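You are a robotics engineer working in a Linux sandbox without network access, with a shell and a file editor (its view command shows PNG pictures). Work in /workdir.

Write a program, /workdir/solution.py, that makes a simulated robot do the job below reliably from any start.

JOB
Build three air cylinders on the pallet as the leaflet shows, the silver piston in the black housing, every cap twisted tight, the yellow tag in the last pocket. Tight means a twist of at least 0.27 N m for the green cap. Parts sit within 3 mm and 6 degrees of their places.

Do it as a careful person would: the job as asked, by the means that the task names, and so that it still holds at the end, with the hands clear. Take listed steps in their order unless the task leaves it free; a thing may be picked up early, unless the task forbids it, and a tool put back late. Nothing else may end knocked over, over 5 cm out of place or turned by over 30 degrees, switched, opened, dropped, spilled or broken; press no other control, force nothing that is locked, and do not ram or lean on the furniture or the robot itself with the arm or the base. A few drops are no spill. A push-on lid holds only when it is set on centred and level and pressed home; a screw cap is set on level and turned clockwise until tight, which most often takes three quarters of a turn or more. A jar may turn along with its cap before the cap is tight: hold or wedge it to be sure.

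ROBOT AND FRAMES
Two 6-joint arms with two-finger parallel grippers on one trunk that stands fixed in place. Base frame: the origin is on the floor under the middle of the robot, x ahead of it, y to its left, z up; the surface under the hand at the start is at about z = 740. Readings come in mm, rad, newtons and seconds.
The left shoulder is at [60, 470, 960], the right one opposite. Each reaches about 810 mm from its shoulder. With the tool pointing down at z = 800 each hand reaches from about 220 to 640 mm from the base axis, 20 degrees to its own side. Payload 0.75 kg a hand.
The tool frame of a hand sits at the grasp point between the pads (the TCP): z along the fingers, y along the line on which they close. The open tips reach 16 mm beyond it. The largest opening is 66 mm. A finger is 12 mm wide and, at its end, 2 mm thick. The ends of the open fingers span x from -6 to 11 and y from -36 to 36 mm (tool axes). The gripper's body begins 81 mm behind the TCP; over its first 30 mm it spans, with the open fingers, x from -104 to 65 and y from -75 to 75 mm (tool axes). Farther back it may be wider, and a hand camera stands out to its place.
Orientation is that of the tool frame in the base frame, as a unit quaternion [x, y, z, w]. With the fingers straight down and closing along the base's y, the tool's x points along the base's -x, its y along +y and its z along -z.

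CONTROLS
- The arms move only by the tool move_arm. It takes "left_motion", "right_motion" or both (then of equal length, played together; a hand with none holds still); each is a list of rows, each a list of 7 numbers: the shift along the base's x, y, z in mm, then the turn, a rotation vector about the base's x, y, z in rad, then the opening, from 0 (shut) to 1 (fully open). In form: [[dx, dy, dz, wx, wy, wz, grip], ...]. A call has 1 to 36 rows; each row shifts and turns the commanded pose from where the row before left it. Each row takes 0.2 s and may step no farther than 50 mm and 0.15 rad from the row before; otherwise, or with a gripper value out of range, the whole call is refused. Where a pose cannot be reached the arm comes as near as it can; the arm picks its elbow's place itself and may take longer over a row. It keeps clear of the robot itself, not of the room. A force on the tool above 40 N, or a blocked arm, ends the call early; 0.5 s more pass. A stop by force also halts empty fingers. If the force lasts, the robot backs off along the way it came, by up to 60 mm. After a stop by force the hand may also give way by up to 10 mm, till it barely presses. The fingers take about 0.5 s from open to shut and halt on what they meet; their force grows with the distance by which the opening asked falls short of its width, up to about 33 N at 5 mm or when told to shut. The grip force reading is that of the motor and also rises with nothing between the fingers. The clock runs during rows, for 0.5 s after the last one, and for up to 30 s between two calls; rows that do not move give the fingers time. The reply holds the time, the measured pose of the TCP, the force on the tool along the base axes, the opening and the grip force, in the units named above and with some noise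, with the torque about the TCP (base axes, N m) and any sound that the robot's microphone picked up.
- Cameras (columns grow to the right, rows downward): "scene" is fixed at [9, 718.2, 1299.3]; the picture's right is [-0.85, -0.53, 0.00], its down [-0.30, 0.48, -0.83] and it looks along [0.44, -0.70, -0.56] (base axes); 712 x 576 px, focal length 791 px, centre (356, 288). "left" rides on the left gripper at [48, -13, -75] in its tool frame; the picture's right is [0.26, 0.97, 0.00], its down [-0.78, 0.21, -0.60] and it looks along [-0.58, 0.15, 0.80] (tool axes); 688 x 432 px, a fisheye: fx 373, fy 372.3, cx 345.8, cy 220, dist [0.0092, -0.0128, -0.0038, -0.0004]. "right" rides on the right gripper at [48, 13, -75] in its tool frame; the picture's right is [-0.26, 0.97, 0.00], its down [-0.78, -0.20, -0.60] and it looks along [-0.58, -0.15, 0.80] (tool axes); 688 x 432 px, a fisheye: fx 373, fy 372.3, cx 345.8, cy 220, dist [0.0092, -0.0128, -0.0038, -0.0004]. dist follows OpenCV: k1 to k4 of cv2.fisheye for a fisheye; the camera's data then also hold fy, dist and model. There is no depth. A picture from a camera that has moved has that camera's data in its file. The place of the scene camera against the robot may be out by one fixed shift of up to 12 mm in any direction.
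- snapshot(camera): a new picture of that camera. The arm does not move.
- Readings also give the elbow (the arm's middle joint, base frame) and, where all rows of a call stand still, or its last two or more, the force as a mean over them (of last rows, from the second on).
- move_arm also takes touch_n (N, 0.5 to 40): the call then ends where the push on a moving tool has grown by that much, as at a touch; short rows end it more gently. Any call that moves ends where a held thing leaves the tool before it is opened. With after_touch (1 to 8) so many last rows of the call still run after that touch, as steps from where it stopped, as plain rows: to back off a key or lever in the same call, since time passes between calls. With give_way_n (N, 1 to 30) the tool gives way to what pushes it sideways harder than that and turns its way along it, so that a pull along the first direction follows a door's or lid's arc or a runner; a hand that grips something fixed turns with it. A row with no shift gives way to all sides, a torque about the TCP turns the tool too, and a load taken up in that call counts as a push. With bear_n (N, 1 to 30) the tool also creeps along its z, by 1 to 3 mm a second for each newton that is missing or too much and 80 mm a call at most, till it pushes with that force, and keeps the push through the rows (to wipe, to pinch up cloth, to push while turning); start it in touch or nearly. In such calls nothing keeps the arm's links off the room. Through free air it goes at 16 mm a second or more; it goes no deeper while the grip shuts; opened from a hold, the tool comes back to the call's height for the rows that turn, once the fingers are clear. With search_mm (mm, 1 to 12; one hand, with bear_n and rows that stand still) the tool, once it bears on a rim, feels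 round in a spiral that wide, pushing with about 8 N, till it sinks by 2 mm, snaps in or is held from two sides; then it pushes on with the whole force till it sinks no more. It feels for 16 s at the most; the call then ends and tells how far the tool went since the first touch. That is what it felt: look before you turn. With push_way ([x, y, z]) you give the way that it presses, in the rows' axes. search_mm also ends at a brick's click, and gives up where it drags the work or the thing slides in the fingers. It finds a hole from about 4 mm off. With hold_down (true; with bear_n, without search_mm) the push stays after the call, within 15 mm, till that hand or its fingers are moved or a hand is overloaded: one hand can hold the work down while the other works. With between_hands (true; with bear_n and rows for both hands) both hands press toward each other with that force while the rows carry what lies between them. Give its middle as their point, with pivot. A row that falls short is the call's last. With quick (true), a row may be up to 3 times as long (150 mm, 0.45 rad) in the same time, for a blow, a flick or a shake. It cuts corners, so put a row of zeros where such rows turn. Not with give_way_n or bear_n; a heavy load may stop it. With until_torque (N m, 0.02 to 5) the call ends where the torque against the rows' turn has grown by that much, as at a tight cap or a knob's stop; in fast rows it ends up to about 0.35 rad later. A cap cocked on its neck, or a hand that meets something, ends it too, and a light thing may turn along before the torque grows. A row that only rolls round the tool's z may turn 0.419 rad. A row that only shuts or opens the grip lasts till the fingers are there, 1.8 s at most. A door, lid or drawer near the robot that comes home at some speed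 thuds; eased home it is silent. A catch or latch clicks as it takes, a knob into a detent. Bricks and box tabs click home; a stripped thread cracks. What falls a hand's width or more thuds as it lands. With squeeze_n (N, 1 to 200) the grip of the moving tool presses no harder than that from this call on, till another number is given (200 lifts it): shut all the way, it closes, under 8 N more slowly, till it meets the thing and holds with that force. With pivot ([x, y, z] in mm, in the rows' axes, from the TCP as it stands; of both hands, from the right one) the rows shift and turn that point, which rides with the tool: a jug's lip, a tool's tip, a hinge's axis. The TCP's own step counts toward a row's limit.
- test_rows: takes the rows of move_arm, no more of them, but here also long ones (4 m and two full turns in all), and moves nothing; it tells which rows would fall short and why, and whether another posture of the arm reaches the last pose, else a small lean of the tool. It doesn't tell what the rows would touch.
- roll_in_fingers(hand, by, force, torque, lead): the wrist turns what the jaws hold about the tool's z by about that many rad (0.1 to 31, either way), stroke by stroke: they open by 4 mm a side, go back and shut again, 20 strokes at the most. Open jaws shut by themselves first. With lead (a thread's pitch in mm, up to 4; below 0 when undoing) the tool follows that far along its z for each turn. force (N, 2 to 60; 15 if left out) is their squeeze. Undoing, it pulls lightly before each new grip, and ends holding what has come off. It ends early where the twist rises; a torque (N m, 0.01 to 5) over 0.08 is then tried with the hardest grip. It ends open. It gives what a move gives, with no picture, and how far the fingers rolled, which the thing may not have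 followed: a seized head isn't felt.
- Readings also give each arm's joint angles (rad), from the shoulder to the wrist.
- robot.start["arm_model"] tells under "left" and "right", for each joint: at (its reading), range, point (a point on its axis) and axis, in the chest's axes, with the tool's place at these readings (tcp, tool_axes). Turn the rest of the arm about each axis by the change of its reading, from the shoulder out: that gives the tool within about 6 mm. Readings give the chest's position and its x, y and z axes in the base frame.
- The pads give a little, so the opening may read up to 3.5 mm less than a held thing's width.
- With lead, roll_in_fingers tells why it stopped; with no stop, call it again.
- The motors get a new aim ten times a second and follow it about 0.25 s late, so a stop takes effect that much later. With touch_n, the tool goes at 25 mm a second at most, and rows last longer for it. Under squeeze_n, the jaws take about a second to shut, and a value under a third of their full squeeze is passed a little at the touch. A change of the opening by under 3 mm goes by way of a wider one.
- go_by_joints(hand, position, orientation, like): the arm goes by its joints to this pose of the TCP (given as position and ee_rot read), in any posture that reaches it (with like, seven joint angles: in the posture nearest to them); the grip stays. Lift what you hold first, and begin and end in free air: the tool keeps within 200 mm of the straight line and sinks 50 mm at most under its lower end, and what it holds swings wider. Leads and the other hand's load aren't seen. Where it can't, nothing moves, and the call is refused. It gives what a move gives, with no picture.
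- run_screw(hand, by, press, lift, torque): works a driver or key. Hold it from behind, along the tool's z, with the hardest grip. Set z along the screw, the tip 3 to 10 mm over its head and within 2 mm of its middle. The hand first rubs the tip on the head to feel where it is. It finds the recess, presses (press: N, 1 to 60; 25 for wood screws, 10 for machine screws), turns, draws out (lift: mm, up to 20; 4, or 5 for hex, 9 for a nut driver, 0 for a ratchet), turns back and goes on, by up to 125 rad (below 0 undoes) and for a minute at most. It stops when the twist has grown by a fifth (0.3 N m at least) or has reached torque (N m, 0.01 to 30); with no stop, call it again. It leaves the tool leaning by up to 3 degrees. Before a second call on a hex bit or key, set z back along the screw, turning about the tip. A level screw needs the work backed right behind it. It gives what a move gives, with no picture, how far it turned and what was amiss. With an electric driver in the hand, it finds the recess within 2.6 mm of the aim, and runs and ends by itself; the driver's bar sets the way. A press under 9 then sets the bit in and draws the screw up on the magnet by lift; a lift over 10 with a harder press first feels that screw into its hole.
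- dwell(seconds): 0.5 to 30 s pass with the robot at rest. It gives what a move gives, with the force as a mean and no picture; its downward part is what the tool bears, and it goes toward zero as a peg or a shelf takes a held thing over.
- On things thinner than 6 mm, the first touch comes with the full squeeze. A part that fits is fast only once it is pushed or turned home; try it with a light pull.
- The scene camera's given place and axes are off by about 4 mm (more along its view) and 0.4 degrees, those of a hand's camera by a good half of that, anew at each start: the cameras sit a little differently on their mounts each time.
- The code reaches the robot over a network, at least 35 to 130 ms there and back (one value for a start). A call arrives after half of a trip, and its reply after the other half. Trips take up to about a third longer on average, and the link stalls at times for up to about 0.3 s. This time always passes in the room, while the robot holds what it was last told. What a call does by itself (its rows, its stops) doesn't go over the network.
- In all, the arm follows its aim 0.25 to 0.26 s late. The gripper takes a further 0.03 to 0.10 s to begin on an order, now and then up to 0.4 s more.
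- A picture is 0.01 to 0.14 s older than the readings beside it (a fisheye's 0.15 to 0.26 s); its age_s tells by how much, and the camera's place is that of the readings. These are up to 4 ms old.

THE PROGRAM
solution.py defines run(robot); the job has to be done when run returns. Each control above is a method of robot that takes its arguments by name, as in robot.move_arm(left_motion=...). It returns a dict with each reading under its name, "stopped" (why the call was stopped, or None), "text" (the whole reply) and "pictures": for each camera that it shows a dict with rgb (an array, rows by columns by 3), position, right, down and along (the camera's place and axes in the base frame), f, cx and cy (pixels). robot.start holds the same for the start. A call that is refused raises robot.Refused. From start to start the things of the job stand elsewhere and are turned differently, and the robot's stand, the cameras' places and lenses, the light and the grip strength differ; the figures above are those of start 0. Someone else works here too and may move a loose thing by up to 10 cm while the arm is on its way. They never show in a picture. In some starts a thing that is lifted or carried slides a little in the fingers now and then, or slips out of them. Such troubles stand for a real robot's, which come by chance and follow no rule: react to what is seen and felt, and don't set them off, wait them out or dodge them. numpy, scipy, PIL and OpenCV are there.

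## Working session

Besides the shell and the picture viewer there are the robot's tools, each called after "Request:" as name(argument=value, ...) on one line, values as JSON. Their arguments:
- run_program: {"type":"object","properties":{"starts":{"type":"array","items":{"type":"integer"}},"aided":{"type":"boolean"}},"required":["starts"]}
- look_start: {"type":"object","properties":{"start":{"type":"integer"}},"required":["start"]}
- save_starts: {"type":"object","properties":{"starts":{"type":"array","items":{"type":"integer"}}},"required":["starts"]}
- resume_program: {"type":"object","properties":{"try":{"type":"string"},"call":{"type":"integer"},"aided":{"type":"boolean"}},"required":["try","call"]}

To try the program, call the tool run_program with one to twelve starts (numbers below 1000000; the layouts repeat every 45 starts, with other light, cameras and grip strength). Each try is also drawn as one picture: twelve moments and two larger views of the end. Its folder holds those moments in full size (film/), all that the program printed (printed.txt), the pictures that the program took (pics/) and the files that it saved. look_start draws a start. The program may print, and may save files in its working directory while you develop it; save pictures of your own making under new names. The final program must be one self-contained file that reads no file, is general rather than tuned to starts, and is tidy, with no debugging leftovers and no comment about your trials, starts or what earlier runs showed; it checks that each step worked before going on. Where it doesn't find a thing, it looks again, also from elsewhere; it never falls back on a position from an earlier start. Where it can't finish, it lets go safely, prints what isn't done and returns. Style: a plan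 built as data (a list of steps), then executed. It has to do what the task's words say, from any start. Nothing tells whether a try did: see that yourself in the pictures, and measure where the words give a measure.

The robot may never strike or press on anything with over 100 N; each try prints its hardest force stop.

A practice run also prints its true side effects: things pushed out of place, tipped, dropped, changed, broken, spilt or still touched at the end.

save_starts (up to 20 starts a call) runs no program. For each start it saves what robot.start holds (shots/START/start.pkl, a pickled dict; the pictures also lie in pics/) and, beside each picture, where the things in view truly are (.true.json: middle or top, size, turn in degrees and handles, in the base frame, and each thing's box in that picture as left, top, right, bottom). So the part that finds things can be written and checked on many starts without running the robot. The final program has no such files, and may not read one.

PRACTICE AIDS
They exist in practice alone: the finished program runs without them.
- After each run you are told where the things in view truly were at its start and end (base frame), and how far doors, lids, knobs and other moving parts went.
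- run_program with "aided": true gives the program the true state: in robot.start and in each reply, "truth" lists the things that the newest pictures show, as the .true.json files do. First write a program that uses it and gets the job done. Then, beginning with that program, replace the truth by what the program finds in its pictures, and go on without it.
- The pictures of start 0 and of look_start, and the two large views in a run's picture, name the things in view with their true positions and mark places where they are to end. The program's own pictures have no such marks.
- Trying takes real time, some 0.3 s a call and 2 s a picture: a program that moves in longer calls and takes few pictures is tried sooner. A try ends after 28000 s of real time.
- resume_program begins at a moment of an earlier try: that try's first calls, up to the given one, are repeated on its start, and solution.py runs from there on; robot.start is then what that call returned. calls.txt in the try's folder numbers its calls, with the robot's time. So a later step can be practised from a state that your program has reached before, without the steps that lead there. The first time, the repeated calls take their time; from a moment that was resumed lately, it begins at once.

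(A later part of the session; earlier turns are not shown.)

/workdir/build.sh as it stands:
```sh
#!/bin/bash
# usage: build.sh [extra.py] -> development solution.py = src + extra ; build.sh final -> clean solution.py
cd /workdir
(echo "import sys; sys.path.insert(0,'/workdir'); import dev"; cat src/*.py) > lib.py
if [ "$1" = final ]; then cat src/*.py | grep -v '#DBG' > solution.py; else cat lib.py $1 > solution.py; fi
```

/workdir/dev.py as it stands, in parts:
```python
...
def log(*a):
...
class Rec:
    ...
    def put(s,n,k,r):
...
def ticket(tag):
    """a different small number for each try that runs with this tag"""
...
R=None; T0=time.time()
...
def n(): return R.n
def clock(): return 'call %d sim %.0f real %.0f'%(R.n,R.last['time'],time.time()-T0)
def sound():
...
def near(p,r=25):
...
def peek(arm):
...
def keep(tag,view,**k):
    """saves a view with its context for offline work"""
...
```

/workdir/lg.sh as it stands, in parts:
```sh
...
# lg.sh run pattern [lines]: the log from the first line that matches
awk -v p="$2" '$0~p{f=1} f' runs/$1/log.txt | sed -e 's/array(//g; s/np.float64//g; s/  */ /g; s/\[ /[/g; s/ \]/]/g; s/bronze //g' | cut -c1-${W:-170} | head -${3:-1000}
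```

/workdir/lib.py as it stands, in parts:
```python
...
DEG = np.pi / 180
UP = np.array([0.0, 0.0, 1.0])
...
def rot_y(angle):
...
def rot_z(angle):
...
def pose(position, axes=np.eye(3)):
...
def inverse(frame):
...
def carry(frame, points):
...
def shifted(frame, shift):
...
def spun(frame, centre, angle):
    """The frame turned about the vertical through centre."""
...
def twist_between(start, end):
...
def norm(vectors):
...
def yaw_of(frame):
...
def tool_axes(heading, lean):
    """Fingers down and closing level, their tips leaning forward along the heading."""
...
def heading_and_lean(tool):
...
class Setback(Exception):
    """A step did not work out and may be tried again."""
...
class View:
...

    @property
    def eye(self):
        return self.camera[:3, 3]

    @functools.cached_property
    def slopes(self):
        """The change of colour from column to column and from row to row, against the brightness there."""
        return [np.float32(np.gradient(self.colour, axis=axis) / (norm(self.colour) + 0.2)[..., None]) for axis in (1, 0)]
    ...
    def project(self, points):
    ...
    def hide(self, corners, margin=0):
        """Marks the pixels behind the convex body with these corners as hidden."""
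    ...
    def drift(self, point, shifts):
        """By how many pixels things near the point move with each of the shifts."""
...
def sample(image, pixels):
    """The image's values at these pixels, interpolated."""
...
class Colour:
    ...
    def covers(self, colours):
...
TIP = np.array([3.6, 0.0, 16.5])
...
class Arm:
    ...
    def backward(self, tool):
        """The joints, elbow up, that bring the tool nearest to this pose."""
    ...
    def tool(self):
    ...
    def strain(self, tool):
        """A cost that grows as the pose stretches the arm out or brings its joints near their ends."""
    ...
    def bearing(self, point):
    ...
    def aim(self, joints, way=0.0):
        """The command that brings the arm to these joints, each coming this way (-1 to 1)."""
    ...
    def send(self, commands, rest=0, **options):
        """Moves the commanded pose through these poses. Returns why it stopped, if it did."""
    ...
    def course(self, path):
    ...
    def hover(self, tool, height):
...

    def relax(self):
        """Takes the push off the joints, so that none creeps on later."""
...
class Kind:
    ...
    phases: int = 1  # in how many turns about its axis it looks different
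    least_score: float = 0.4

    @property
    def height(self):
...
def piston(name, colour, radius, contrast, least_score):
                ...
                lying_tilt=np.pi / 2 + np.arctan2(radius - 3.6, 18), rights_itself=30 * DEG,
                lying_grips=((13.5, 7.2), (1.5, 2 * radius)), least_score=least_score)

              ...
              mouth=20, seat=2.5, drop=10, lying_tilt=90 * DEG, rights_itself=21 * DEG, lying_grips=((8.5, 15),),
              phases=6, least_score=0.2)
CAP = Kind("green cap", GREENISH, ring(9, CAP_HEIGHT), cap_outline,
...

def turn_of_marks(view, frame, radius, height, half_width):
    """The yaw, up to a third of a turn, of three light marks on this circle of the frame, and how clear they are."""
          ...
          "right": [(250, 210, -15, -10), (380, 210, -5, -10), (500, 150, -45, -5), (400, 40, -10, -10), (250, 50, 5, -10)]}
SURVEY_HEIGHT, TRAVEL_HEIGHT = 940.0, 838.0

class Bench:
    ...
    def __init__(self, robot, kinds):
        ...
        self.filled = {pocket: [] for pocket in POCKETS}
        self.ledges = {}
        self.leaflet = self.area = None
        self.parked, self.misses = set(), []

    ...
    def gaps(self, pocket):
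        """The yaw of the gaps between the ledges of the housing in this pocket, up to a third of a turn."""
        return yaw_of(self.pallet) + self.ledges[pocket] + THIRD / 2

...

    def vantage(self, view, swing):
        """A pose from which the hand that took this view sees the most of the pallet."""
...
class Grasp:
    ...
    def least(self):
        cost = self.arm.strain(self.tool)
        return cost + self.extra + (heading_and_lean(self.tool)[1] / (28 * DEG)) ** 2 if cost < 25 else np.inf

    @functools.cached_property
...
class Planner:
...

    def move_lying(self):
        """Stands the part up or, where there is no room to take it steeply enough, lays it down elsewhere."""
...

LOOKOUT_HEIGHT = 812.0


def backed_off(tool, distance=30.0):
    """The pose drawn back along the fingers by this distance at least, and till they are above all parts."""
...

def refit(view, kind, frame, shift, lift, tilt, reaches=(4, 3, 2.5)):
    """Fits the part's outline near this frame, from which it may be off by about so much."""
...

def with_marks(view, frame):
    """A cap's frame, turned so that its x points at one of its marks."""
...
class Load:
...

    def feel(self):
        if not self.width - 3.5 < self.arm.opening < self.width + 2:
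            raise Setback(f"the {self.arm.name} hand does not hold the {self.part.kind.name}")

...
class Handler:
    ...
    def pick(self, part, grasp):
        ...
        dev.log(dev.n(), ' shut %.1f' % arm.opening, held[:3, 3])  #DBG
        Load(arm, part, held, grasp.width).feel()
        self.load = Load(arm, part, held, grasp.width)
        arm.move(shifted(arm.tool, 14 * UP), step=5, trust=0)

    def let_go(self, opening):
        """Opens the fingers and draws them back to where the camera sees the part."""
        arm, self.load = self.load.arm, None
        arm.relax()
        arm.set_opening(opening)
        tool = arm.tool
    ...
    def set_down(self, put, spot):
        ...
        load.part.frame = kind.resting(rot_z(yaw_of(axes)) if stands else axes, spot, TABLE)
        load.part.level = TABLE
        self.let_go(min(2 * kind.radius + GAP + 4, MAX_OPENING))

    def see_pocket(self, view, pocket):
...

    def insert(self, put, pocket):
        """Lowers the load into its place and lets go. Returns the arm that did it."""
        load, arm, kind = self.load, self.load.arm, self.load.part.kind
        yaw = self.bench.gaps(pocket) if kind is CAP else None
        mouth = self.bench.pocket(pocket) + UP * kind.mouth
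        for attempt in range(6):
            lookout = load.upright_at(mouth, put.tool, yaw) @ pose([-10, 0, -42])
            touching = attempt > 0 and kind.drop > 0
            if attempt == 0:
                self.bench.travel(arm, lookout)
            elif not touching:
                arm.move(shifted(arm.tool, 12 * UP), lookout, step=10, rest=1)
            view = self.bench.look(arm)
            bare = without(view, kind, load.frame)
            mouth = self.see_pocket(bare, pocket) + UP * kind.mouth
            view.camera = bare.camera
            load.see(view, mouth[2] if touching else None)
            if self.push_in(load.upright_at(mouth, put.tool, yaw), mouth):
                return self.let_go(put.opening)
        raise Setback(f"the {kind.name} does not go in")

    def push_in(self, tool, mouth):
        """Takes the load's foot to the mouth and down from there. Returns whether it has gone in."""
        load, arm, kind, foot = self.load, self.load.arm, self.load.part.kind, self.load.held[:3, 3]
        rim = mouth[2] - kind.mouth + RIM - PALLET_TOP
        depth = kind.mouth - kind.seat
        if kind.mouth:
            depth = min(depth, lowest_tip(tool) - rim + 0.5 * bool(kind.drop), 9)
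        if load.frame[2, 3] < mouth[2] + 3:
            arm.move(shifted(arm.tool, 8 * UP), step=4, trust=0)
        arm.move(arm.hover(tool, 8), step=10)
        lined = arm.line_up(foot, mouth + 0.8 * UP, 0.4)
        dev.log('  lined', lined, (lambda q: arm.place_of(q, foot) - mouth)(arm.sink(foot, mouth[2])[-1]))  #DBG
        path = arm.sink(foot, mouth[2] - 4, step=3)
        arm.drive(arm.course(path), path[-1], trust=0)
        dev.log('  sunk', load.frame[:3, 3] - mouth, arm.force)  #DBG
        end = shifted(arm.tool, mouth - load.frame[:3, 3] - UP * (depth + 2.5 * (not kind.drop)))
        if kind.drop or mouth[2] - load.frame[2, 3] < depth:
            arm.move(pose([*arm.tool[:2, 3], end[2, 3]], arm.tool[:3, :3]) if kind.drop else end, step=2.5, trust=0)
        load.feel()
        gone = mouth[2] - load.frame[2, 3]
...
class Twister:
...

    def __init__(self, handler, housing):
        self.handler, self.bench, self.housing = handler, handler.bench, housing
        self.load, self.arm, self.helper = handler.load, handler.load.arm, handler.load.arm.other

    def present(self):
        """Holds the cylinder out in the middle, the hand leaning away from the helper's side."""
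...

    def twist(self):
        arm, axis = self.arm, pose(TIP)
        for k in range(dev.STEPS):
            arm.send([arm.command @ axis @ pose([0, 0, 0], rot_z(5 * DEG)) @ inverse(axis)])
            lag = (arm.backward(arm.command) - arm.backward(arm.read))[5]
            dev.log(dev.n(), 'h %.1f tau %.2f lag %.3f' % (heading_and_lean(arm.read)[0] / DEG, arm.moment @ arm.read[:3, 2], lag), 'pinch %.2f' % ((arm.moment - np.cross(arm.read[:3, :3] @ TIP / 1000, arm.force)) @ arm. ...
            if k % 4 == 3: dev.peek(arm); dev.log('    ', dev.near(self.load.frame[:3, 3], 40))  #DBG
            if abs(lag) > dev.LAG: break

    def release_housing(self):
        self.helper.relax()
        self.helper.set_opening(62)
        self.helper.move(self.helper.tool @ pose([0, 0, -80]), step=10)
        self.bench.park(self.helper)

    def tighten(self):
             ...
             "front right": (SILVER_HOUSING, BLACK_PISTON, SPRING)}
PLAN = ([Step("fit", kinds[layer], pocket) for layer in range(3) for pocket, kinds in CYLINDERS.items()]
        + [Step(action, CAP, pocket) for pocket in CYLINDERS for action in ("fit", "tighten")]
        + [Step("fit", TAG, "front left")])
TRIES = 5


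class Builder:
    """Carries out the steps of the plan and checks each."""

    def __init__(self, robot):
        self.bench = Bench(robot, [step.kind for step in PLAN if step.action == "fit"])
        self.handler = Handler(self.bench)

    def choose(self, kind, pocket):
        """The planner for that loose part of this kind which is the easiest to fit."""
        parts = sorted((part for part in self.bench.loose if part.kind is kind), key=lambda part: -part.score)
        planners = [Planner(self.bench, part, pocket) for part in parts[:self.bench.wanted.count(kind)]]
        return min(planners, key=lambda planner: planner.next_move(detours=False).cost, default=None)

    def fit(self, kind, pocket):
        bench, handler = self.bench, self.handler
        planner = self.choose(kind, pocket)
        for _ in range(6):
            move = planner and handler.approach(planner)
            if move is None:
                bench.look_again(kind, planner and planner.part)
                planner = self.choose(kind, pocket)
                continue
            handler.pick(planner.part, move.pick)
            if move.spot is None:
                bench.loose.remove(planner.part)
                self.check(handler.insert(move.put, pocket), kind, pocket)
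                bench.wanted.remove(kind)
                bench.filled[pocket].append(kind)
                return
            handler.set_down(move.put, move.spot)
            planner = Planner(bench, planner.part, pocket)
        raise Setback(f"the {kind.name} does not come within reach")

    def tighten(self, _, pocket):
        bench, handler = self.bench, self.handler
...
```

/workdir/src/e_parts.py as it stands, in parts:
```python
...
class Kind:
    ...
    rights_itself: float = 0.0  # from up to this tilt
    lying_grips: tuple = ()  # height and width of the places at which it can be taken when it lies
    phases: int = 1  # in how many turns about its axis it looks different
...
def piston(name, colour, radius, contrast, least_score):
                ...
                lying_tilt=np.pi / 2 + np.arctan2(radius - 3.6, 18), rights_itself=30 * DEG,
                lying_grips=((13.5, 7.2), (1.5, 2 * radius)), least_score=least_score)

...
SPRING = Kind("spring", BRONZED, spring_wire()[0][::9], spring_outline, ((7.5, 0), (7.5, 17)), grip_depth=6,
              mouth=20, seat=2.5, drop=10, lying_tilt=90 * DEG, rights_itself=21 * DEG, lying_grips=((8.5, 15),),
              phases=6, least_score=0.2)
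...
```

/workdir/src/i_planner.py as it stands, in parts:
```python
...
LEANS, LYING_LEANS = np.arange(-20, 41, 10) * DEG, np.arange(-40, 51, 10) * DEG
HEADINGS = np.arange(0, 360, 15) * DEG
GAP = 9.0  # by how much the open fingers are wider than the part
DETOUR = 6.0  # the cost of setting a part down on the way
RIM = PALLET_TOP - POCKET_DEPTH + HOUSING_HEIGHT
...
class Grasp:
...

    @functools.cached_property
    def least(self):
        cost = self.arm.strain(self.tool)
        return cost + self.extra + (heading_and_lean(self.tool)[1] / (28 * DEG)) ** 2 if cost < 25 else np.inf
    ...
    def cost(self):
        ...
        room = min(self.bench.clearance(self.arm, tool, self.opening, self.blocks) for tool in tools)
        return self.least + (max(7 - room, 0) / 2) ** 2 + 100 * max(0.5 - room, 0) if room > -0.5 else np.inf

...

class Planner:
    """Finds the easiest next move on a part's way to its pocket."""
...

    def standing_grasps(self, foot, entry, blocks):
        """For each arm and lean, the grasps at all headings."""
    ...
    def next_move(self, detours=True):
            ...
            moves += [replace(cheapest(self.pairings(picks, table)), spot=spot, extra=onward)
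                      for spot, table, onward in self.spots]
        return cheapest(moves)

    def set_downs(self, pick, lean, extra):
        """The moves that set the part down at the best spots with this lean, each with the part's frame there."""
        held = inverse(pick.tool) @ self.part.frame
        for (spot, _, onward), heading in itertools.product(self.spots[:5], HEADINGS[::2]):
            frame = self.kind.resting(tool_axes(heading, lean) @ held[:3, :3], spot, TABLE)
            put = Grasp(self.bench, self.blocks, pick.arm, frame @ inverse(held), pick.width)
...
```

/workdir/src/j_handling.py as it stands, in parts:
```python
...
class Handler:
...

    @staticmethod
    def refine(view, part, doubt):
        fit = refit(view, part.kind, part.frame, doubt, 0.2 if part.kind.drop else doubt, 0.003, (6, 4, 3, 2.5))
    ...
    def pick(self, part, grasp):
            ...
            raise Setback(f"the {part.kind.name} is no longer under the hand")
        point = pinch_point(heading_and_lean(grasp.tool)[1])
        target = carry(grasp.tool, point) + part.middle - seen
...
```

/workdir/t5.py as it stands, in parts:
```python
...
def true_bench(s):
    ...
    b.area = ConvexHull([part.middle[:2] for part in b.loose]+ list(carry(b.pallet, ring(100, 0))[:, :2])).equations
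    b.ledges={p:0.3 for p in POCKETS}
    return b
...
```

View /workdir/v/a.png

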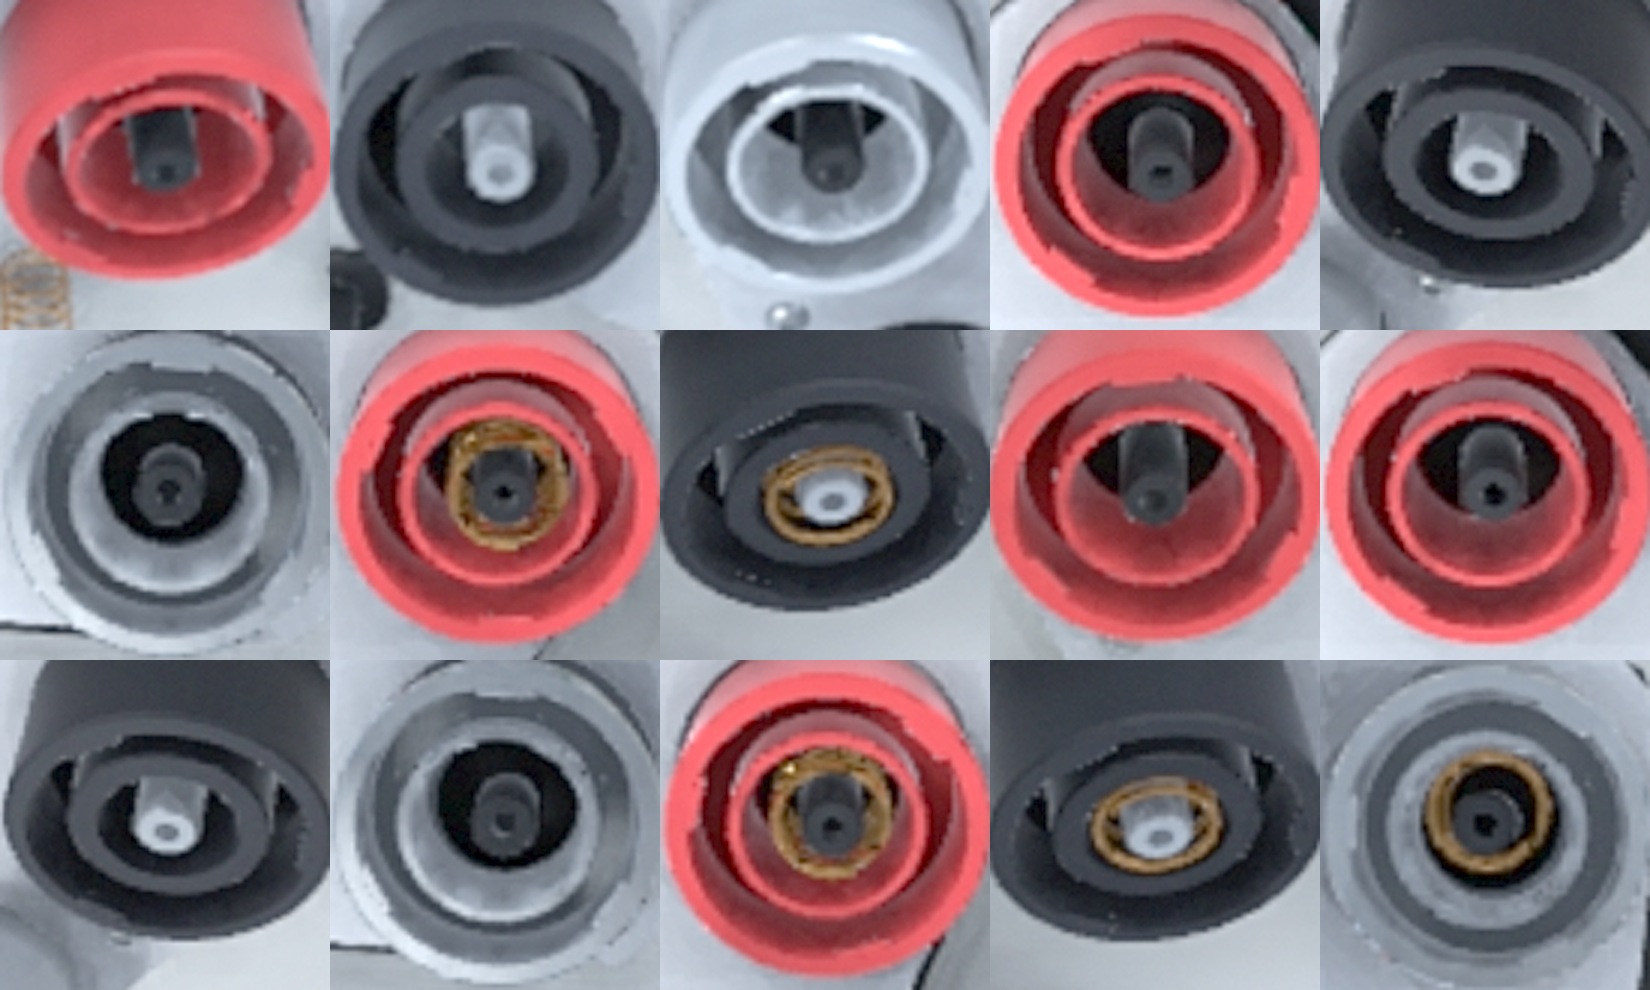

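```bash
cd /workdir && python - <<'E'
from sub import *
# parts: crown
sub('e_parts.py','''    least_score: float = 0.4
''','''    least_score: float = 0.4
    crown: np.ndarray = None  # the points that still show once it is inside a housing
''')
sub('e_parts.py','least_score=least_score)','least_score=least_score,\n                crown=ring(2.4, 21))')
sub('e_parts.py','phases=6, least_score=0.2)','phases=6, least_score=0.2, crown=ring(COIL_RADIUS, 16.4))')

# handling
sub('j_handling.py','''    def feel(self):
        if not self.width - 3.5 < self.arm.opening < self.width + 2:
''','''    @property
    def is_held(self):
        return self.width - 3.5 < self.arm.opening < self.width + 2

    def feel(self):
        if not self.is_held:
''')
sub('j_handling.py','''        Load(arm, part, held, grasp.width).feel()
        self.load = Load(arm, part, held, grasp.width)
        arm.move(shifted(arm.tool, 14 * UP), step=5, trust=0)
''','''        self.load = Load(arm, part, held, grasp.width)
        if not self.load.is_held:
            self.bench.failures.append(grasp)
            self.let_go(grasp.opening)
            raise Setback(f"the fingers did not close on the {part.kind.name}")
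        self.bench.loose.remove(part)
        arm.move(shifted(arm.tool, 14 * UP), step=5, trust=0)
''')
sub('j_handling.py','''        load.part.level = TABLE
''','''        load.part.level = TABLE
        self.bench.loose.append(load.part)
''')
between('j_handling.py','    def insert(self','@@@' and None,'''    def insert(self, put, pocket):
        """Lowers the load into its place and lets go. Returns the arm that did it."""
        load, arm, kind = self.load, self.load.arm, self.load.part.kind
        yaw = self.bench.gaps(pocket) if kind is CAP else None
        mouth = self.bench.pocket(pocket) + UP * kind.mouth
        for attempt in range(5):
            lookout = load.upright_at(mouth, put.tool, yaw) @ pose([-10 - 8 * (kind is CAP), 0, -42])
            touching = attempt > 0 and kind.drop > 0
            if attempt == 0:
                self.bench.travel(arm, lookout)
            elif not touching:
                arm.move(shifted(arm.tool, 12 * UP), lookout, step=10, rest=1)
            view = self.bench.look(arm)
            bare = without(view, kind, load.frame)
            mouth = self.see_pocket(bare, pocket) + UP * kind.mouth
            view.camera = bare.camera
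            load.see(view, mouth[2] if touching else None)
            if self.push_in(load.upright_at(mouth, put.tool, yaw), mouth):
                if kind is CAP and dev.variant('lock'):  #DBG
                    self.lock(mouth)  #DBG
                return self.let_go(put.opening)
        self.bench.failures.append(put)
        raise Setback(f"the {kind.name} does not go in")

    def push_in(self, tool, mouth):
        """Takes the load's foot to the mouth and down from there. Returns whether it has gone in."""
        load, arm, kind, foot = self.load, self.load.arm, self.load.part.kind, self.load.held[:3, 3]
        rim = mouth[2] - kind.mouth + RIM - PALLET_TOP
        depth = kind.mouth - kind.seat
        if kind.mouth:
            depth = min(depth, lowest_tip(tool) - rim + 0.5 * bool(kind.drop), 9)
        enough = mouth[2] - (3.5 if kind.drop else depth - 1.6)
        if load.frame[2, 3] < mouth[2] + 3:
            arm.move(shifted(arm.tool, 8 * UP), step=4, trust=0)
        arm.move(arm.hover(tool, 8), step=10)
        lined = arm.line_up(foot, mouth + 0.8 * UP, 0.4)
        dev.log('  lined', lined, (lambda q: arm.place_of(q, foot) - mouth)(arm.sink(foot, mouth[2])[-1]))  #DBG
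        path = arm.sink(foot, mouth[2] - 4, step=3)
        arm.drive(arm.course(path), path[-1], trust=0)
        dev.log('  sunk', load.frame[:3, 3] - mouth, arm.force)  #DBG
        end = shifted(arm.tool, mouth - load.frame[:3, 3] - UP * (depth + 2.5 * (not kind.drop)))
        if kind.drop or mouth[2] - load.frame[2, 3] < depth:
            arm.move(pose([*arm.tool[:2, 3], end[2, 3]], arm.tool[:3, :3]) if kind.drop else end, step=2.5, trust=0)
        dev.log(dev.n(), ' pushed', kind.name, 'depth %.1f' % depth, load.frame[:3, 3] - mouth, arm.force, 'tips %.1f' % (lowest_tip(arm.tool) - rim), 'lean %.0f' % (heading_and_lean(tool)[1] / DEG))  #DBG
        if not kind.drop and load.frame[2, 3] > enough:
            why = arm.feel_for_opening()
            dev.log(dev.n(), ' searched', load.frame[:3, 3] - mouth, arm.force, why)  #DBG
            dev.peek(arm); dev.log('    ', dev.near(load.frame[:3, 3], 30))  #DBG
        load.feel()
        if load.frame[2, 3] > enough:
            return False
        if kind.drop and lowest_tip(arm.tool) < rim - 1:
            arm.move(shifted(arm.tool, UP * (rim + 1 - lowest_tip(arm.tool))), step=2, trust=0)
        return True

    def lock(self, mouth):
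        """Turns the cap that has just been set on, pressing lightly, till its lugs are under the ledges."""
        arm = self.load.arm
        start = shifted(arm.tool, -2.5 * UP)
        arm.move(*[spun(start, self.load.frame[:3, 3], -angle * DEG) for angle in range(0, 46, 5)], trust=0)
        dev.log(dev.n(), ' locked', self.load.frame[:3, 3] - mouth, arm.force, arm.moment)  #DBG
''')
sub('c_arm.py','''    def relax(self):''','''    def feel_for_opening(self):
        """Bears down lightly and feels round in a small spiral till what the hand holds sinks in."""
        stopped = self.send([], rest=3, bear_n=5, search_mm=3, push_way=[0, 0, -1])
        self.command = self.aim(self.backward(self.read))
        return stopped

    def relax(self):''')
sub('h_bench.py','self.parked, self.misses = set(), []','self.parked, self.misses, self.failures = set(), [], []')
sub('h_bench.py','self.ledges[pocket] + THIRD / 2','self.ledges[pocket][1] + THIRD / 2')
sub('h_bench.py','self.ledges = {}','self.ledges = {pocket: (0.0, 0.0) for pocket in POCKETS}  # how clearly they were seen, and their yaw on the pallet')
sub('i_planner.py','''        cost = self.arm.strain(self.tool)
        return cost + self.extra + (heading_and_lean(self.tool)[1] / (28 * DEG)) ** 2 if cost < 25 else np.inf
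''','''        strain = self.arm.strain(self.tool)
        if strain > 25:
            return np.inf
        failures = sum(self.resembles(other) for other in self.bench.failures)
        return strain + self.extra + (heading_and_lean(self.tool)[1] / (28 * DEG)) ** 2 + 4 * failures

    def resembles(self, other):
        twist = twist_between(self.tool, other.tool)
        return other.arm is self.arm and norm(twist[:3]) < 25 and norm(twist[3:]) < 25 * DEG
''')
sub('i_planner.py','''    def move_lying(self):''','''    def way_out(self, load):
        """The easiest move that sets down the part, which this load holds, as it now sits in the fingers."""
        self.part.frame = load.frame
        pick = Grasp(self.bench, self.blocks, load.arm, load.arm.tool, load.width)
        return min((move for move, _ in self.set_downs(pick, heading_and_lean(pick.tool)[1], 0)),
                   key=lambda move: move.put.cost + min(move.extra, 50))

    def move_lying(self):''')

between('k_twist.py','    def __init__(self, handler','    def present','''    def __init__(self, handler, housing):
        self.bench, self.load, self.housing = handler.bench, handler.load, housing
        self.arm, self.helper = self.load.arm, self.load.arm.other

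''')
between('k_twist.py','    def twist(self):','    def release_housing','''    def twist(self):
        arm, axis = self.arm, pose(TIP)
        if dev.variant('press'): arm.send([shifted(arm.command, -dev.variant('press') * UP)], rest=1)  #DBG
        dev.peek(arm); dev.log('    ', dev.theta(self.load.frame[:3, 3]))  #DBG
        for k in range(28):
            arm.send([arm.command @ axis @ pose([0, 0, 0], rot_z(4 * DEG)) @ inverse(axis)])
            lag = (arm.backward(arm.command) - arm.backward(arm.read))[5]
            torque = -(arm.moment - np.cross(arm.read[:3, :3] @ TIP / 1000, arm.force)) @ arm.read[:3, 2]
            dev.log(dev.n(), 'tw h %.1f lag %.3f pinch %.2f Fz %.1f helper %.2f w %.1f' % (heading_and_lean(arm.read)[0] / DEG, lag, torque, arm.force[2], self.helper.moment[2], arm.opening), dev.sound())  #DBG
            if k % 4 == 3: dev.peek(arm); dev.log('    ', dev.theta(self.load.frame[:3, 3]))  #DBG
            if torque > dev.variant('torque'):
                break
        dev.peek(arm); dev.log('    ', dev.theta(self.load.frame[:3, 3]))  #DBG

''')
between('l_job.py','PLAN = (',None,'''PLAN = ([Step("fit", kinds[layer], pocket) for layer in range(3) for pocket, kinds in CYLINDERS.items()]
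        + [step for pocket in CYLINDERS for step in (Step("fit", CAP, pocket), Step("tighten", CYLINDER, pocket))]
        + [Step("fit", TAG, "front left")])
TRIES = 4


class Builder:
    """Carries out the steps of the plan and checks each."""

    def __init__(self, robot):
        self.bench = Bench(robot, [step.kind for step in PLAN if step.action == "fit"])
        self.handler = Handler(self.bench)

    def choose(self, kind, pocket):
        """The planner for that loose part of this kind which is the easiest to fit."""
        planners = [Planner(self.bench, part, pocket) for part in self.bench.loose if part.kind is kind]
        return min(planners, key=lambda planner: planner.next_move(detours=False).cost, default=None)

    def fit(self, kind, pocket, on_the_way=None):
        bench, handler = self.bench, self.handler
        planner = self.choose(kind, pocket)
        for _ in range(6):
            move = planner and handler.approach(planner)
            if move is None:
                bench.look_again(kind, planner and planner.part)
                planner = self.choose(kind, pocket)
                continue
            handler.pick(planner.part, move.pick)
            if move.spot is not None:
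                handler.set_down(move.put, move.spot)
                planner = Planner(bench, planner.part, pocket)
                continue
            if on_the_way:
                on_the_way()
            self.check(handler.insert(move.put, pocket), kind, pocket)
            bench.wanted.remove(kind)
            bench.filled[pocket].append(kind)
            return
        raise Setback(f"the {kind.name} does not come within reach")

    def tighten(self, kind, pocket):
        """Lifts the cylinder out, tightens its cap between both hands and puts it back."""
        bench = self.bench
        if bench.filled[pocket]:
            bench.filled[pocket] = []
            bench.wanted.append(kind)
            bench.loose.append(Part(kind, pose(bench.pocket(pocket) + kind.seat * UP), PALLET_TOP + kind.seat))
        self.fit(kind, pocket, lambda: Twister(self.handler, CYLINDERS[pocket][0]).tighten())

    def check(self, arm, kind, pocket):
        """Looks whether the part that has just been let go sits in its place; if need be, from straight above too."""
        bench = self.bench
        if bench.sits(bench.look(arm), kind, pocket):
            return
        bench.travel(arm, bench.overhead(arm, pocket))
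        if not bench.sits(bench.look(arm), kind, pocket):
            bench.loose.append(Part(kind, pose(bench.pocket(pocket) + kind.mouth * UP), PALLET_TOP + kind.mouth))
            raise Setback(f"the {kind.name} does not sit in its place")

    def recover(self, pocket):
        """Sets down what is still held, or looks where it has fallen."""
        bench, load = self.bench, self.handler.load
        if load and load.is_held:
            move = Planner(bench, load.part, pocket).way_out(load)
            self.handler.set_down(move.put, move.spot)
        elif load:
            self.handler.load = None
            bench.travel(load.arm, load.arm.raised(load.arm.tool, TRAVEL_HEIGHT))
            bench.look_again(load.part.kind, None)

    def carry_out(self, step):
        """Tries the step till it has worked, a few times at the most. Returns whether it has."""
        dev.log('=====', step, dev.clock())  #DBG
        for attempt in range(TRIES + 1):
            try:
                self.recover(step.pocket)
                if attempt < TRIES:
                    getattr(self, step.action)(step.kind, step.pocket)
                    return True
            except Setback as reason:
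                print(f"{step}: {reason}")
                dev.log(dev.n(), 'SETBACK', reason)  #DBG
        return False


def run(robot):
    robot = dev.start(robot)  #DBG
    builder = Builder(robot)
    builder.bench.survey()
    left = list(PLAN)
    while left and builder.carry_out(left[0]):
        left.pop(0)
    for arm in builder.bench.arms:
        builder.bench.park(arm)
    for step in left:
        print("not done:", step)
    dev.log('GAVE UP' if left else 'done', dev.clock())  #DBG
''')
sub('h_bench.py','''    def vantage(self, view, swing):''','''    def sits(self, view, kind, pocket):
        """Whether the view shows the part in its place. Also notes how the ledges of a housing stand."""
        bare, outer = copy.copy(view), self.filled[pocket][0] if kind.drop else kind
        bare.hide(self.pocket(pocket) + np.r_[ring(RADIUS, 0), ring(RADIUS, CYLINDER_HEIGHT)], 3)
        self.calibration.loosen_pallet(0.5, 0.3 * DEG)
        seen = self.see_pallet(bare)
        view.camera = bare.camera
        expected = pose(self.pocket(pocket) + outer.seat * UP)
        fit = refit(view, outer, expected, 1.5, 1.5, 0.03, (9, 6, 4, 3, 2.5))
        off, coloured = twist_between(expected, fit.frame), 1.0
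        if kind.drop:
            shifts = np.mgrid[-2.5:2.6:0.5, -2.5:2.6:0.5, 0:1].reshape(3, -1).T
            crown = view.project(carry(fit.frame, kind.crown + UP * (kind.seat - outer.seat)))
            coloured = kind.colour.covers(sample(view.colour, crown + view.drift(fit.frame[:3, 3], shifts))).mean(1).max()
        if outer.height == HOUSING_HEIGHT:
            yaw, clear = turn_of_marks(view, fit.frame, 16.3, HOUSING_HEIGHT, 11)
            self.ledges[pocket] = max(self.ledges[pocket], (clear, yaw - yaw_of(self.pallet)))
        dev.log(dev.n(), ' check', kind.name, seen and (seen.matched, seen.shown), fit.matched, fit.shown, off * [1, 1, 1, 57, 57, 57], '%.2f' % coloured, dev.near(expected[:3, 3], 35))  #DBG
        dev.keep('check', view, kind=kind.name, outer=outer.name, expected=expected, frame=fit.frame)  #DBG
        return fit.share > 0.4 and norm(off[:3]) < (3 if seen else 4.5) and norm(off[3:]) < 4.5 * DEG and coloured > 0.7

    def overhead(self, arm, pocket):
        """A pose from which the hand's camera looks steeply into the pocket."""
        target = self.pocket(pocket) + UP * (LOOKOUT_HEIGHT + 25 - PALLET_TOP)
        tools = [pose(target - axes @ [20, 0, TIP[2]], axes) for axes in
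                 (tool_axes(arm.bearing(target) + swing * DEG, lean * DEG) for swing in (0, -30, 30) for lean in (10, 20, 30))]
        return min(tools, key=arm.strain)

    def vantage(self, view, swing):''')
sub('h_bench.py','SURVEY_HEIGHT, TRAVEL_HEIGHT = 940.0, 838.0','SURVEY_HEIGHT, TRAVEL_HEIGHT, LOOKOUT_HEIGHT = 940.0, 838.0, 812.0')
sub('j_handling.py','LOOKOUT_HEIGHT = 812.0\n\n\n','')
s=open('src/j_handling.py').read(); i=s.index('def refit'); j=s.index('def with_marks'); r=s[i:j]; open('src/j_handling.py','w').write(s[:i]+s[j:])
sub('e_parts.py','def turn_of_marks',r+'def turn_of_marks')
open('dev.py','a').write('''
VAR=None
def variant(name):
    global VAR
    if VAR is None:
        import json; tag,table=json.load(open('/workdir/variants.json')); VAR=table[ticket(tag)%len(table)]; log('VARIANT',VAR)
    return VAR.get(name,0)
def theta(p):
    T=[t for t in (R.truth or []) if np.linalg.norm(np.subtract(t['centre'],p))<45]; h=[t for t in T if 'housing' in t['name']]; c=[t for t in T if 'green' in t['name']]
    if not(h and c): return 'unseen'
    h,c=h[0],c[0]; return 'THETA %.0f dz %.0f tilt %s %s housing yaw %s'%((h['yaw']+60-c['yaw']+30)%120-30,c['centre'][2]-h['centre'][2],h['tilt'],c['tilt'],h['yaw'])
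''')
E
echo '["v35",[{"lock":1,"press":0,"torque":0.6},{"lock":0,"press":4,"torque":0.6},{"lock":1,"press":3,"torque":1.1},{"lock":0,"press":7,"torque":0.8}]]' > variants.json
./build.sh && sed -i 's/b.ledges={p:0.3 for p in POCKETS}/b.ledges={p:(1,0.3) for p in POCKETS}/' t5.py && python t5.py "[2]" && python -m pyflakes lib.py 2>&1 | head
```

```text
2 6s relays 0 
python3.13: No module named pyflakes
```

```bash
cd /workdir && python - <<'E'
from sub import *
sub('i_planner.py','if room > -0.5 else np.inf','if room > -4 else np.inf')
sub('i_planner.py','100 * max(0.5 - room, 0)','30 * max(0.5 - room, 0)')
sub('i_planner.py','''HEADINGS = np.arange(0, 360, 15) * DEG
''','''HEADINGS = np.arange(0, 360, 15) * DEG
FINE_LEANS, FINE_HEADINGS = np.arange(-25, 56, 5) * DEG, np.arange(0, 360, 5) * DEG
''')
between('i_planner.py','    def standing_grasps','    @staticmethod\n    def pairings','''    def standing_grasps(self, foot, entry, blocks, leans=LEANS, headings=HEADINGS):
        """For each arm and lean, the grasps at all headings."""
        point = foot + UP * (self.kind.height - self.kind.grip_depth)
        return [[Grasp(self.bench, blocks, arm, tool_at(point, heading, lean), self.kind.width, entry)
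                 for heading in headings] for arm in self.bench.arms for lean in leans]

    def lying_grasps(self, frame, level, leans, grips):
        """The grasps on the lying part, with the tips down on what it lies on."""
        along = np.arctan2(frame[1, 2], frame[0, 2])
        for (height, width, askew), heading, lean in itertools.product(grips, (along, along + np.pi), leans):
            axes = tool_axes(heading + askew, lean)
            tool = pose(carry(frame, UP * height) - axes @ TIP, axes)
            tool = shifted(tool, axes[:, 2] * (lowest_tip(tool) - level - 0.5) / np.cos(lean))
            for arm in self.bench.arms:
                yield Grasp(self.bench, self.blocks, arm, tool, width, 2 * self.kind.radius)

''')
sub('i_planner.py','''                      for spot, table, onward in self.spots]
        return cheapest(moves)
''','''                      for spot, table, onward in self.spots]
            if cheapest(moves).cost > DETOUR + 10:
                picks = sum(self.standing_grasps(self.part.frame[:3, 3], self.kind.grip_depth, self.blocks,
                                                 FINE_LEANS, FINE_HEADINGS), [])
                for pick in possible(self.from_present_posture(picks))[:4]:
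                    moves += [move for move, _ in self.set_downs(pick, pick.lean, 0)]
        return cheapest(moves)
''')
between('i_planner.py','    def move_lying(self):',None,'''    def move_lying(self):
        """Stands the part up or, where there is no room to take it steeply enough, lays it down elsewhere."""
        kind = self.kind
        picks = possible(self.from_present_posture(
            self.lying_grasps(self.part.frame, self.part.level, LYING_LEANS, kind.lying_grips)))
        moves = []
        for pick, lean in itertools.product(picks, LYING_LEANS):
            tilt = kind.off_upright(tool_axes(0, lean) @ pick.tool[:3, :3].T @ self.part.frame[:3, :3])
            if tilt < kind.rights_itself and pick.width == kind.width:
                moves += [move for move, _ in self.set_downs(pick, lean, (tilt / (15 * DEG)) ** 2)]
        for pick in picks[:2]:
            if cheapest(moves).cost > pick.cost + 3 * DETOUR + 4:
                for move, frame in self.set_downs(pick, pick.lean, DETOUR + 5):
                    steep = [grasp for grasp in self.lying_grasps(frame, TABLE, LYING_LEANS[-1:], kind.lying_grips[:1])
                             if kind.off_upright(tool_axes(0, LYING_LEANS[0]) @ grasp.tool[:3, :3].T @ frame[:3, :3]) < np.pi / 2]
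                    moves.append(replace(move, extra=move.extra + cheapest(steep).cost))
        return cheapest(moves)
''')
sub('i_planner.py','self.set_downs(pick, heading_and_lean(pick.tool)[1], 0)','self.set_downs(pick, pick.lean, 0)')
sub('i_planner.py','(heading_and_lean(self.tool)[1] / (28 * DEG)) ** 2','(self.lean / (28 * DEG)) ** 2')
sub('i_planner.py','''    @functools.cached_property
    def least(self):
        strain''','''    @property
    def lean(self):
        return heading_and_lean(self.tool)[1]

    @functools.cached_property
    def least(self):
        strain''')
sub('i_planner.py','''class Planner:''','''def possible(grasps):
    """Those of the grasps that can be made, the easiest first."""
    return sorted((grasp for grasp in grasps if grasp.least < np.inf and grasp.cost < np.inf), key=lambda grasp: grasp.cost)


class Planner:''')
sub('j_handling.py','pinch_point(heading_and_lean(grasp.tool)[1])','pinch_point(grasp.lean)')
sub('e_parts.py','lying_grips=((13.5, 7.2), (1.5, 2 * radius))','lying_grips=((13.5, 7.2, 0), (1.5, 2 * radius, 0), (10.5, 21.5, 90 * DEG))')
sub('e_parts.py','lying_grips=((8.5, 15),)','lying_grips=((8.5, 15, 0), (8.5, 17, 90 * DEG))')
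sub('e_parts.py','# height and width of the places at which it can be taken when it lies','# how it can be taken when it lies: how far from its foot, how wide and how far askew')
E
./build.sh; export OMP_NUM_THREADS=1; (python t5.py "[1,13,27,35,44,20,24,0]" > v/o0.txt 2>&1 &  python t5.py "[5,26,29,43,37,38,25]" > v/o1.txt 2>&1; wait); sort -n v/o0.txt v/o1.txt
```

```text
0 7s relays 1 
1 16s relays 4 
5 11s relays 3 
13 11s relays 0 spring 74+1 r 45/20>90/20
20 7s relays 1 black piston(L) 12+2 r 49/50>-60/-40*
24 6s relays 0 silver piston 10+1 l -30/30>-45/30
25 9s relays 3 
26 10s relays 2 black housing 10+3 r 55/45>0/45*
27 9s relays 1 spring 16+4 r 50/50>30/50*
29 9s relays 2 spring 12+3 r 0/40>30/40; spring(L) 7+4 r 34/30>-90/-40*
35 10s relays 2 
37 6s relays 0 spring 9+2 l -75/40>0/40
38 8s relays 1 black piston(L) 8+3 r -173/-40>0/50*; cyl 6
43 8s relays 2 silver piston(L) NONE [463. -86. 746.]
44 11s relays 3 black piston(L) 0+61 r 7/0>90/0*
```

```bash
cd /workdir && cat > t7.py <<'E'
from t5 import *; import lib
def why(b,g):
    out=[]
    for tool in([g.tool,shifted(g.tool,g.drift)]):
        local=hand_points(g.arm.side,round(g.opening)); P=carry(tool,local); al=np.minimum(0.05*(TIP[2]-local[:,2]),5)
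        D=np.c_[distances(P,g.blocks),np.maximum((P-b.leaflet[:3,3])@b.leaflet[:3,2],P[:,2]-LEAFLET_TOP)-4,np.where(TIP[2]-local[:,2]>35,P[:,2]-740,99)]-al[:,None]
        i,j=np.unravel_index(D.argmin(),D.shape); out.append((round(D.min(),1),local[i].round().tolist(),['leaf','table'][j-len(g.blocks)] if j>=len(g.blocks) else g.blocks[j][[0,1,6]].round().tolist()))
    return min(out)
if __name__=='__main__':
    b=true_bench(44); p=min(b.loose,key=lambda p:norm(p.middle[:2]-[463,-155]))
    b.loose=[q for q in b.loose if 'housing' not in q.kind.name]
    for k,ks in CYLINDERS.items(): b.filled[k]=list(ks[:1])
    pl=Planner(b,p,'back left')
    for spot,_,on in pl.spots:
        best=[]
        for h in range(0,360,30):
            fr=p.kind.resting(rot_z(h*DEG)@rot_y(p.kind.lying_tilt),spot,TABLE)
            for g in pl.lying_grasps(fr,TABLE,np.array([50,40,-40])*DEG,p.kind.lying_grips[:1]):
                if g.least<np.inf: best.append((round(g.cost,1),g.arm.name[0],hl(g.tool),why(b,g)))
        print(spot,'%.1f'%on,[min([x for x in best if x[2].endswith('/'+l)],default=None) for l in('50','40','-40')])
E
python t7.py | sed 's/np.float64//g; s/  */ /g'
```

```text
[249. 3. 740.] 6.0 [((67.2), 'l', '-90/50', ((-1.0), [-18.0, -75.0, -101.0], [0.0, 0.0, 850.0])), ((10.6), 'l', '-120/40', ((1.2), [24.0, 44.0, -43.0], [380.0, 60.0, 775.0])), ((10.6), 'r', '-60/-40', ((1.2), [-110.0, 0.0, -100.0], [336.0, -154.0, 761.0]))]
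[249. 66. 740.] 6.0 [((67.3), 'l', '-90/50', ((-1.0), [-18.0, -75.0, -101.0], [0.0, 0.0, 850.0])), ((8.4), 'r', '120/40', ((2.0), [24.0, -44.0, -43.0], [380.0, 60.0, 775.0])), ((23.9), 'r', '-60/-40', ((0.2), [-28.0, 45.0, -78.0], [345.0, 1.0, 796.0]))]
[249. 129. 740.] 6.0 [((66.8), 'l', '90/50', ((-1.0), [-18.0, 75.0, -101.0], [0.0, 0.0, 850.0])), ((7.4), 'r', '120/40', ((2.4), [24.0, -43.0, -43.0], [380.0, 60.0, 775.0])), ((55.0), 'l', '30/-40', ((-0.8), [-22.0, -44.0, -49.0], [380.0, 60.0, 775.0]))]
[429. 201. 740.] 6.0 [((3.7), 'l', '-90/50', ((6.5), [23.0, -46.0, -36.0], [353.0, 253.0, 769.0])), ((2.0), 'l', '-90/40', ((7.4), [23.0, -46.0, -36.0], [353.0, 253.0, 769.0])), ((2.0), 'l', '90/-40', ((7.2), [-16.0, 34.0, -20.0], [283.0, 234.0, 754.0]))]
[483. 147. 740.] 6.0 [((10.8), 'l', '-90/50', ((1.5), [17.0, 14.0, -25.0], [497.0, 206.0, 758.0])), ((2.0), 'l', '-90/40', ((8.5), [17.0, 14.0, -25.0], [497.0, 206.0, 758.0])), ((8.3), 'l', '90/-40', ((2.0), [-16.0, -14.0, -22.0], [497.0, 206.0, 758.0]))]
[348. 183. 740.] 6.0 [(inf, 'l', '-120/50', ((-8.0), [20.0, -25.0, -33.0], [353.0, 253.0, 769.0])), ((12.4), 'l', '-120/40', ((0.6), [23.0, -38.0, -37.0], [353.0, 253.0, 769.0])), ((11.9), 'l', '90/-40', ((0.9), [-20.0, -16.0, -40.0], [353.0, 253.0, 769.0]))]
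[294. -42. 740.] 6.0 [((19.7), 'l', '-60/50', ((3.6), [-13.0, 24.0, -13.0], [380.0, 60.0, 775.0])), ((10.4), 'r', '90/40', ((2.7), [-1.0, -15.0, 17.0], [380.0, 60.0, 775.0])), ((13.0), 'r', '120/-40', ((1.1), [23.0, -44.0, -36.0], [345.0, 1.0, 796.0]))]
[492. 3. 740.] 7.6 [((77.1), 'l', '-90/50', ((-1.4), [18.0, 75.0, -78.0], 'leaf')), ((3.8), 'r', '90/40', ((4.4), [18.0, -75.0, -78.0], 'leaf')), ((7.5), 'l', '90/-40', ((2.3), [-18.0, -75.0, -78.0], 'leaf'))]
[ 384. -150. 740.] 10.9 [((3.4), 'r', '120/50', ((10.4), [65.0, 2.0, -73.0], 'table')), ((2.0), 'r', '120/40', ((12.6), [-1.0, -18.0, 17.0], [340.0, -95.0, 754.0])), ((2.0), 'r', '-30/-40', ((7.1), [-110.0, 25.0, -142.0], 'leaf'))]
```

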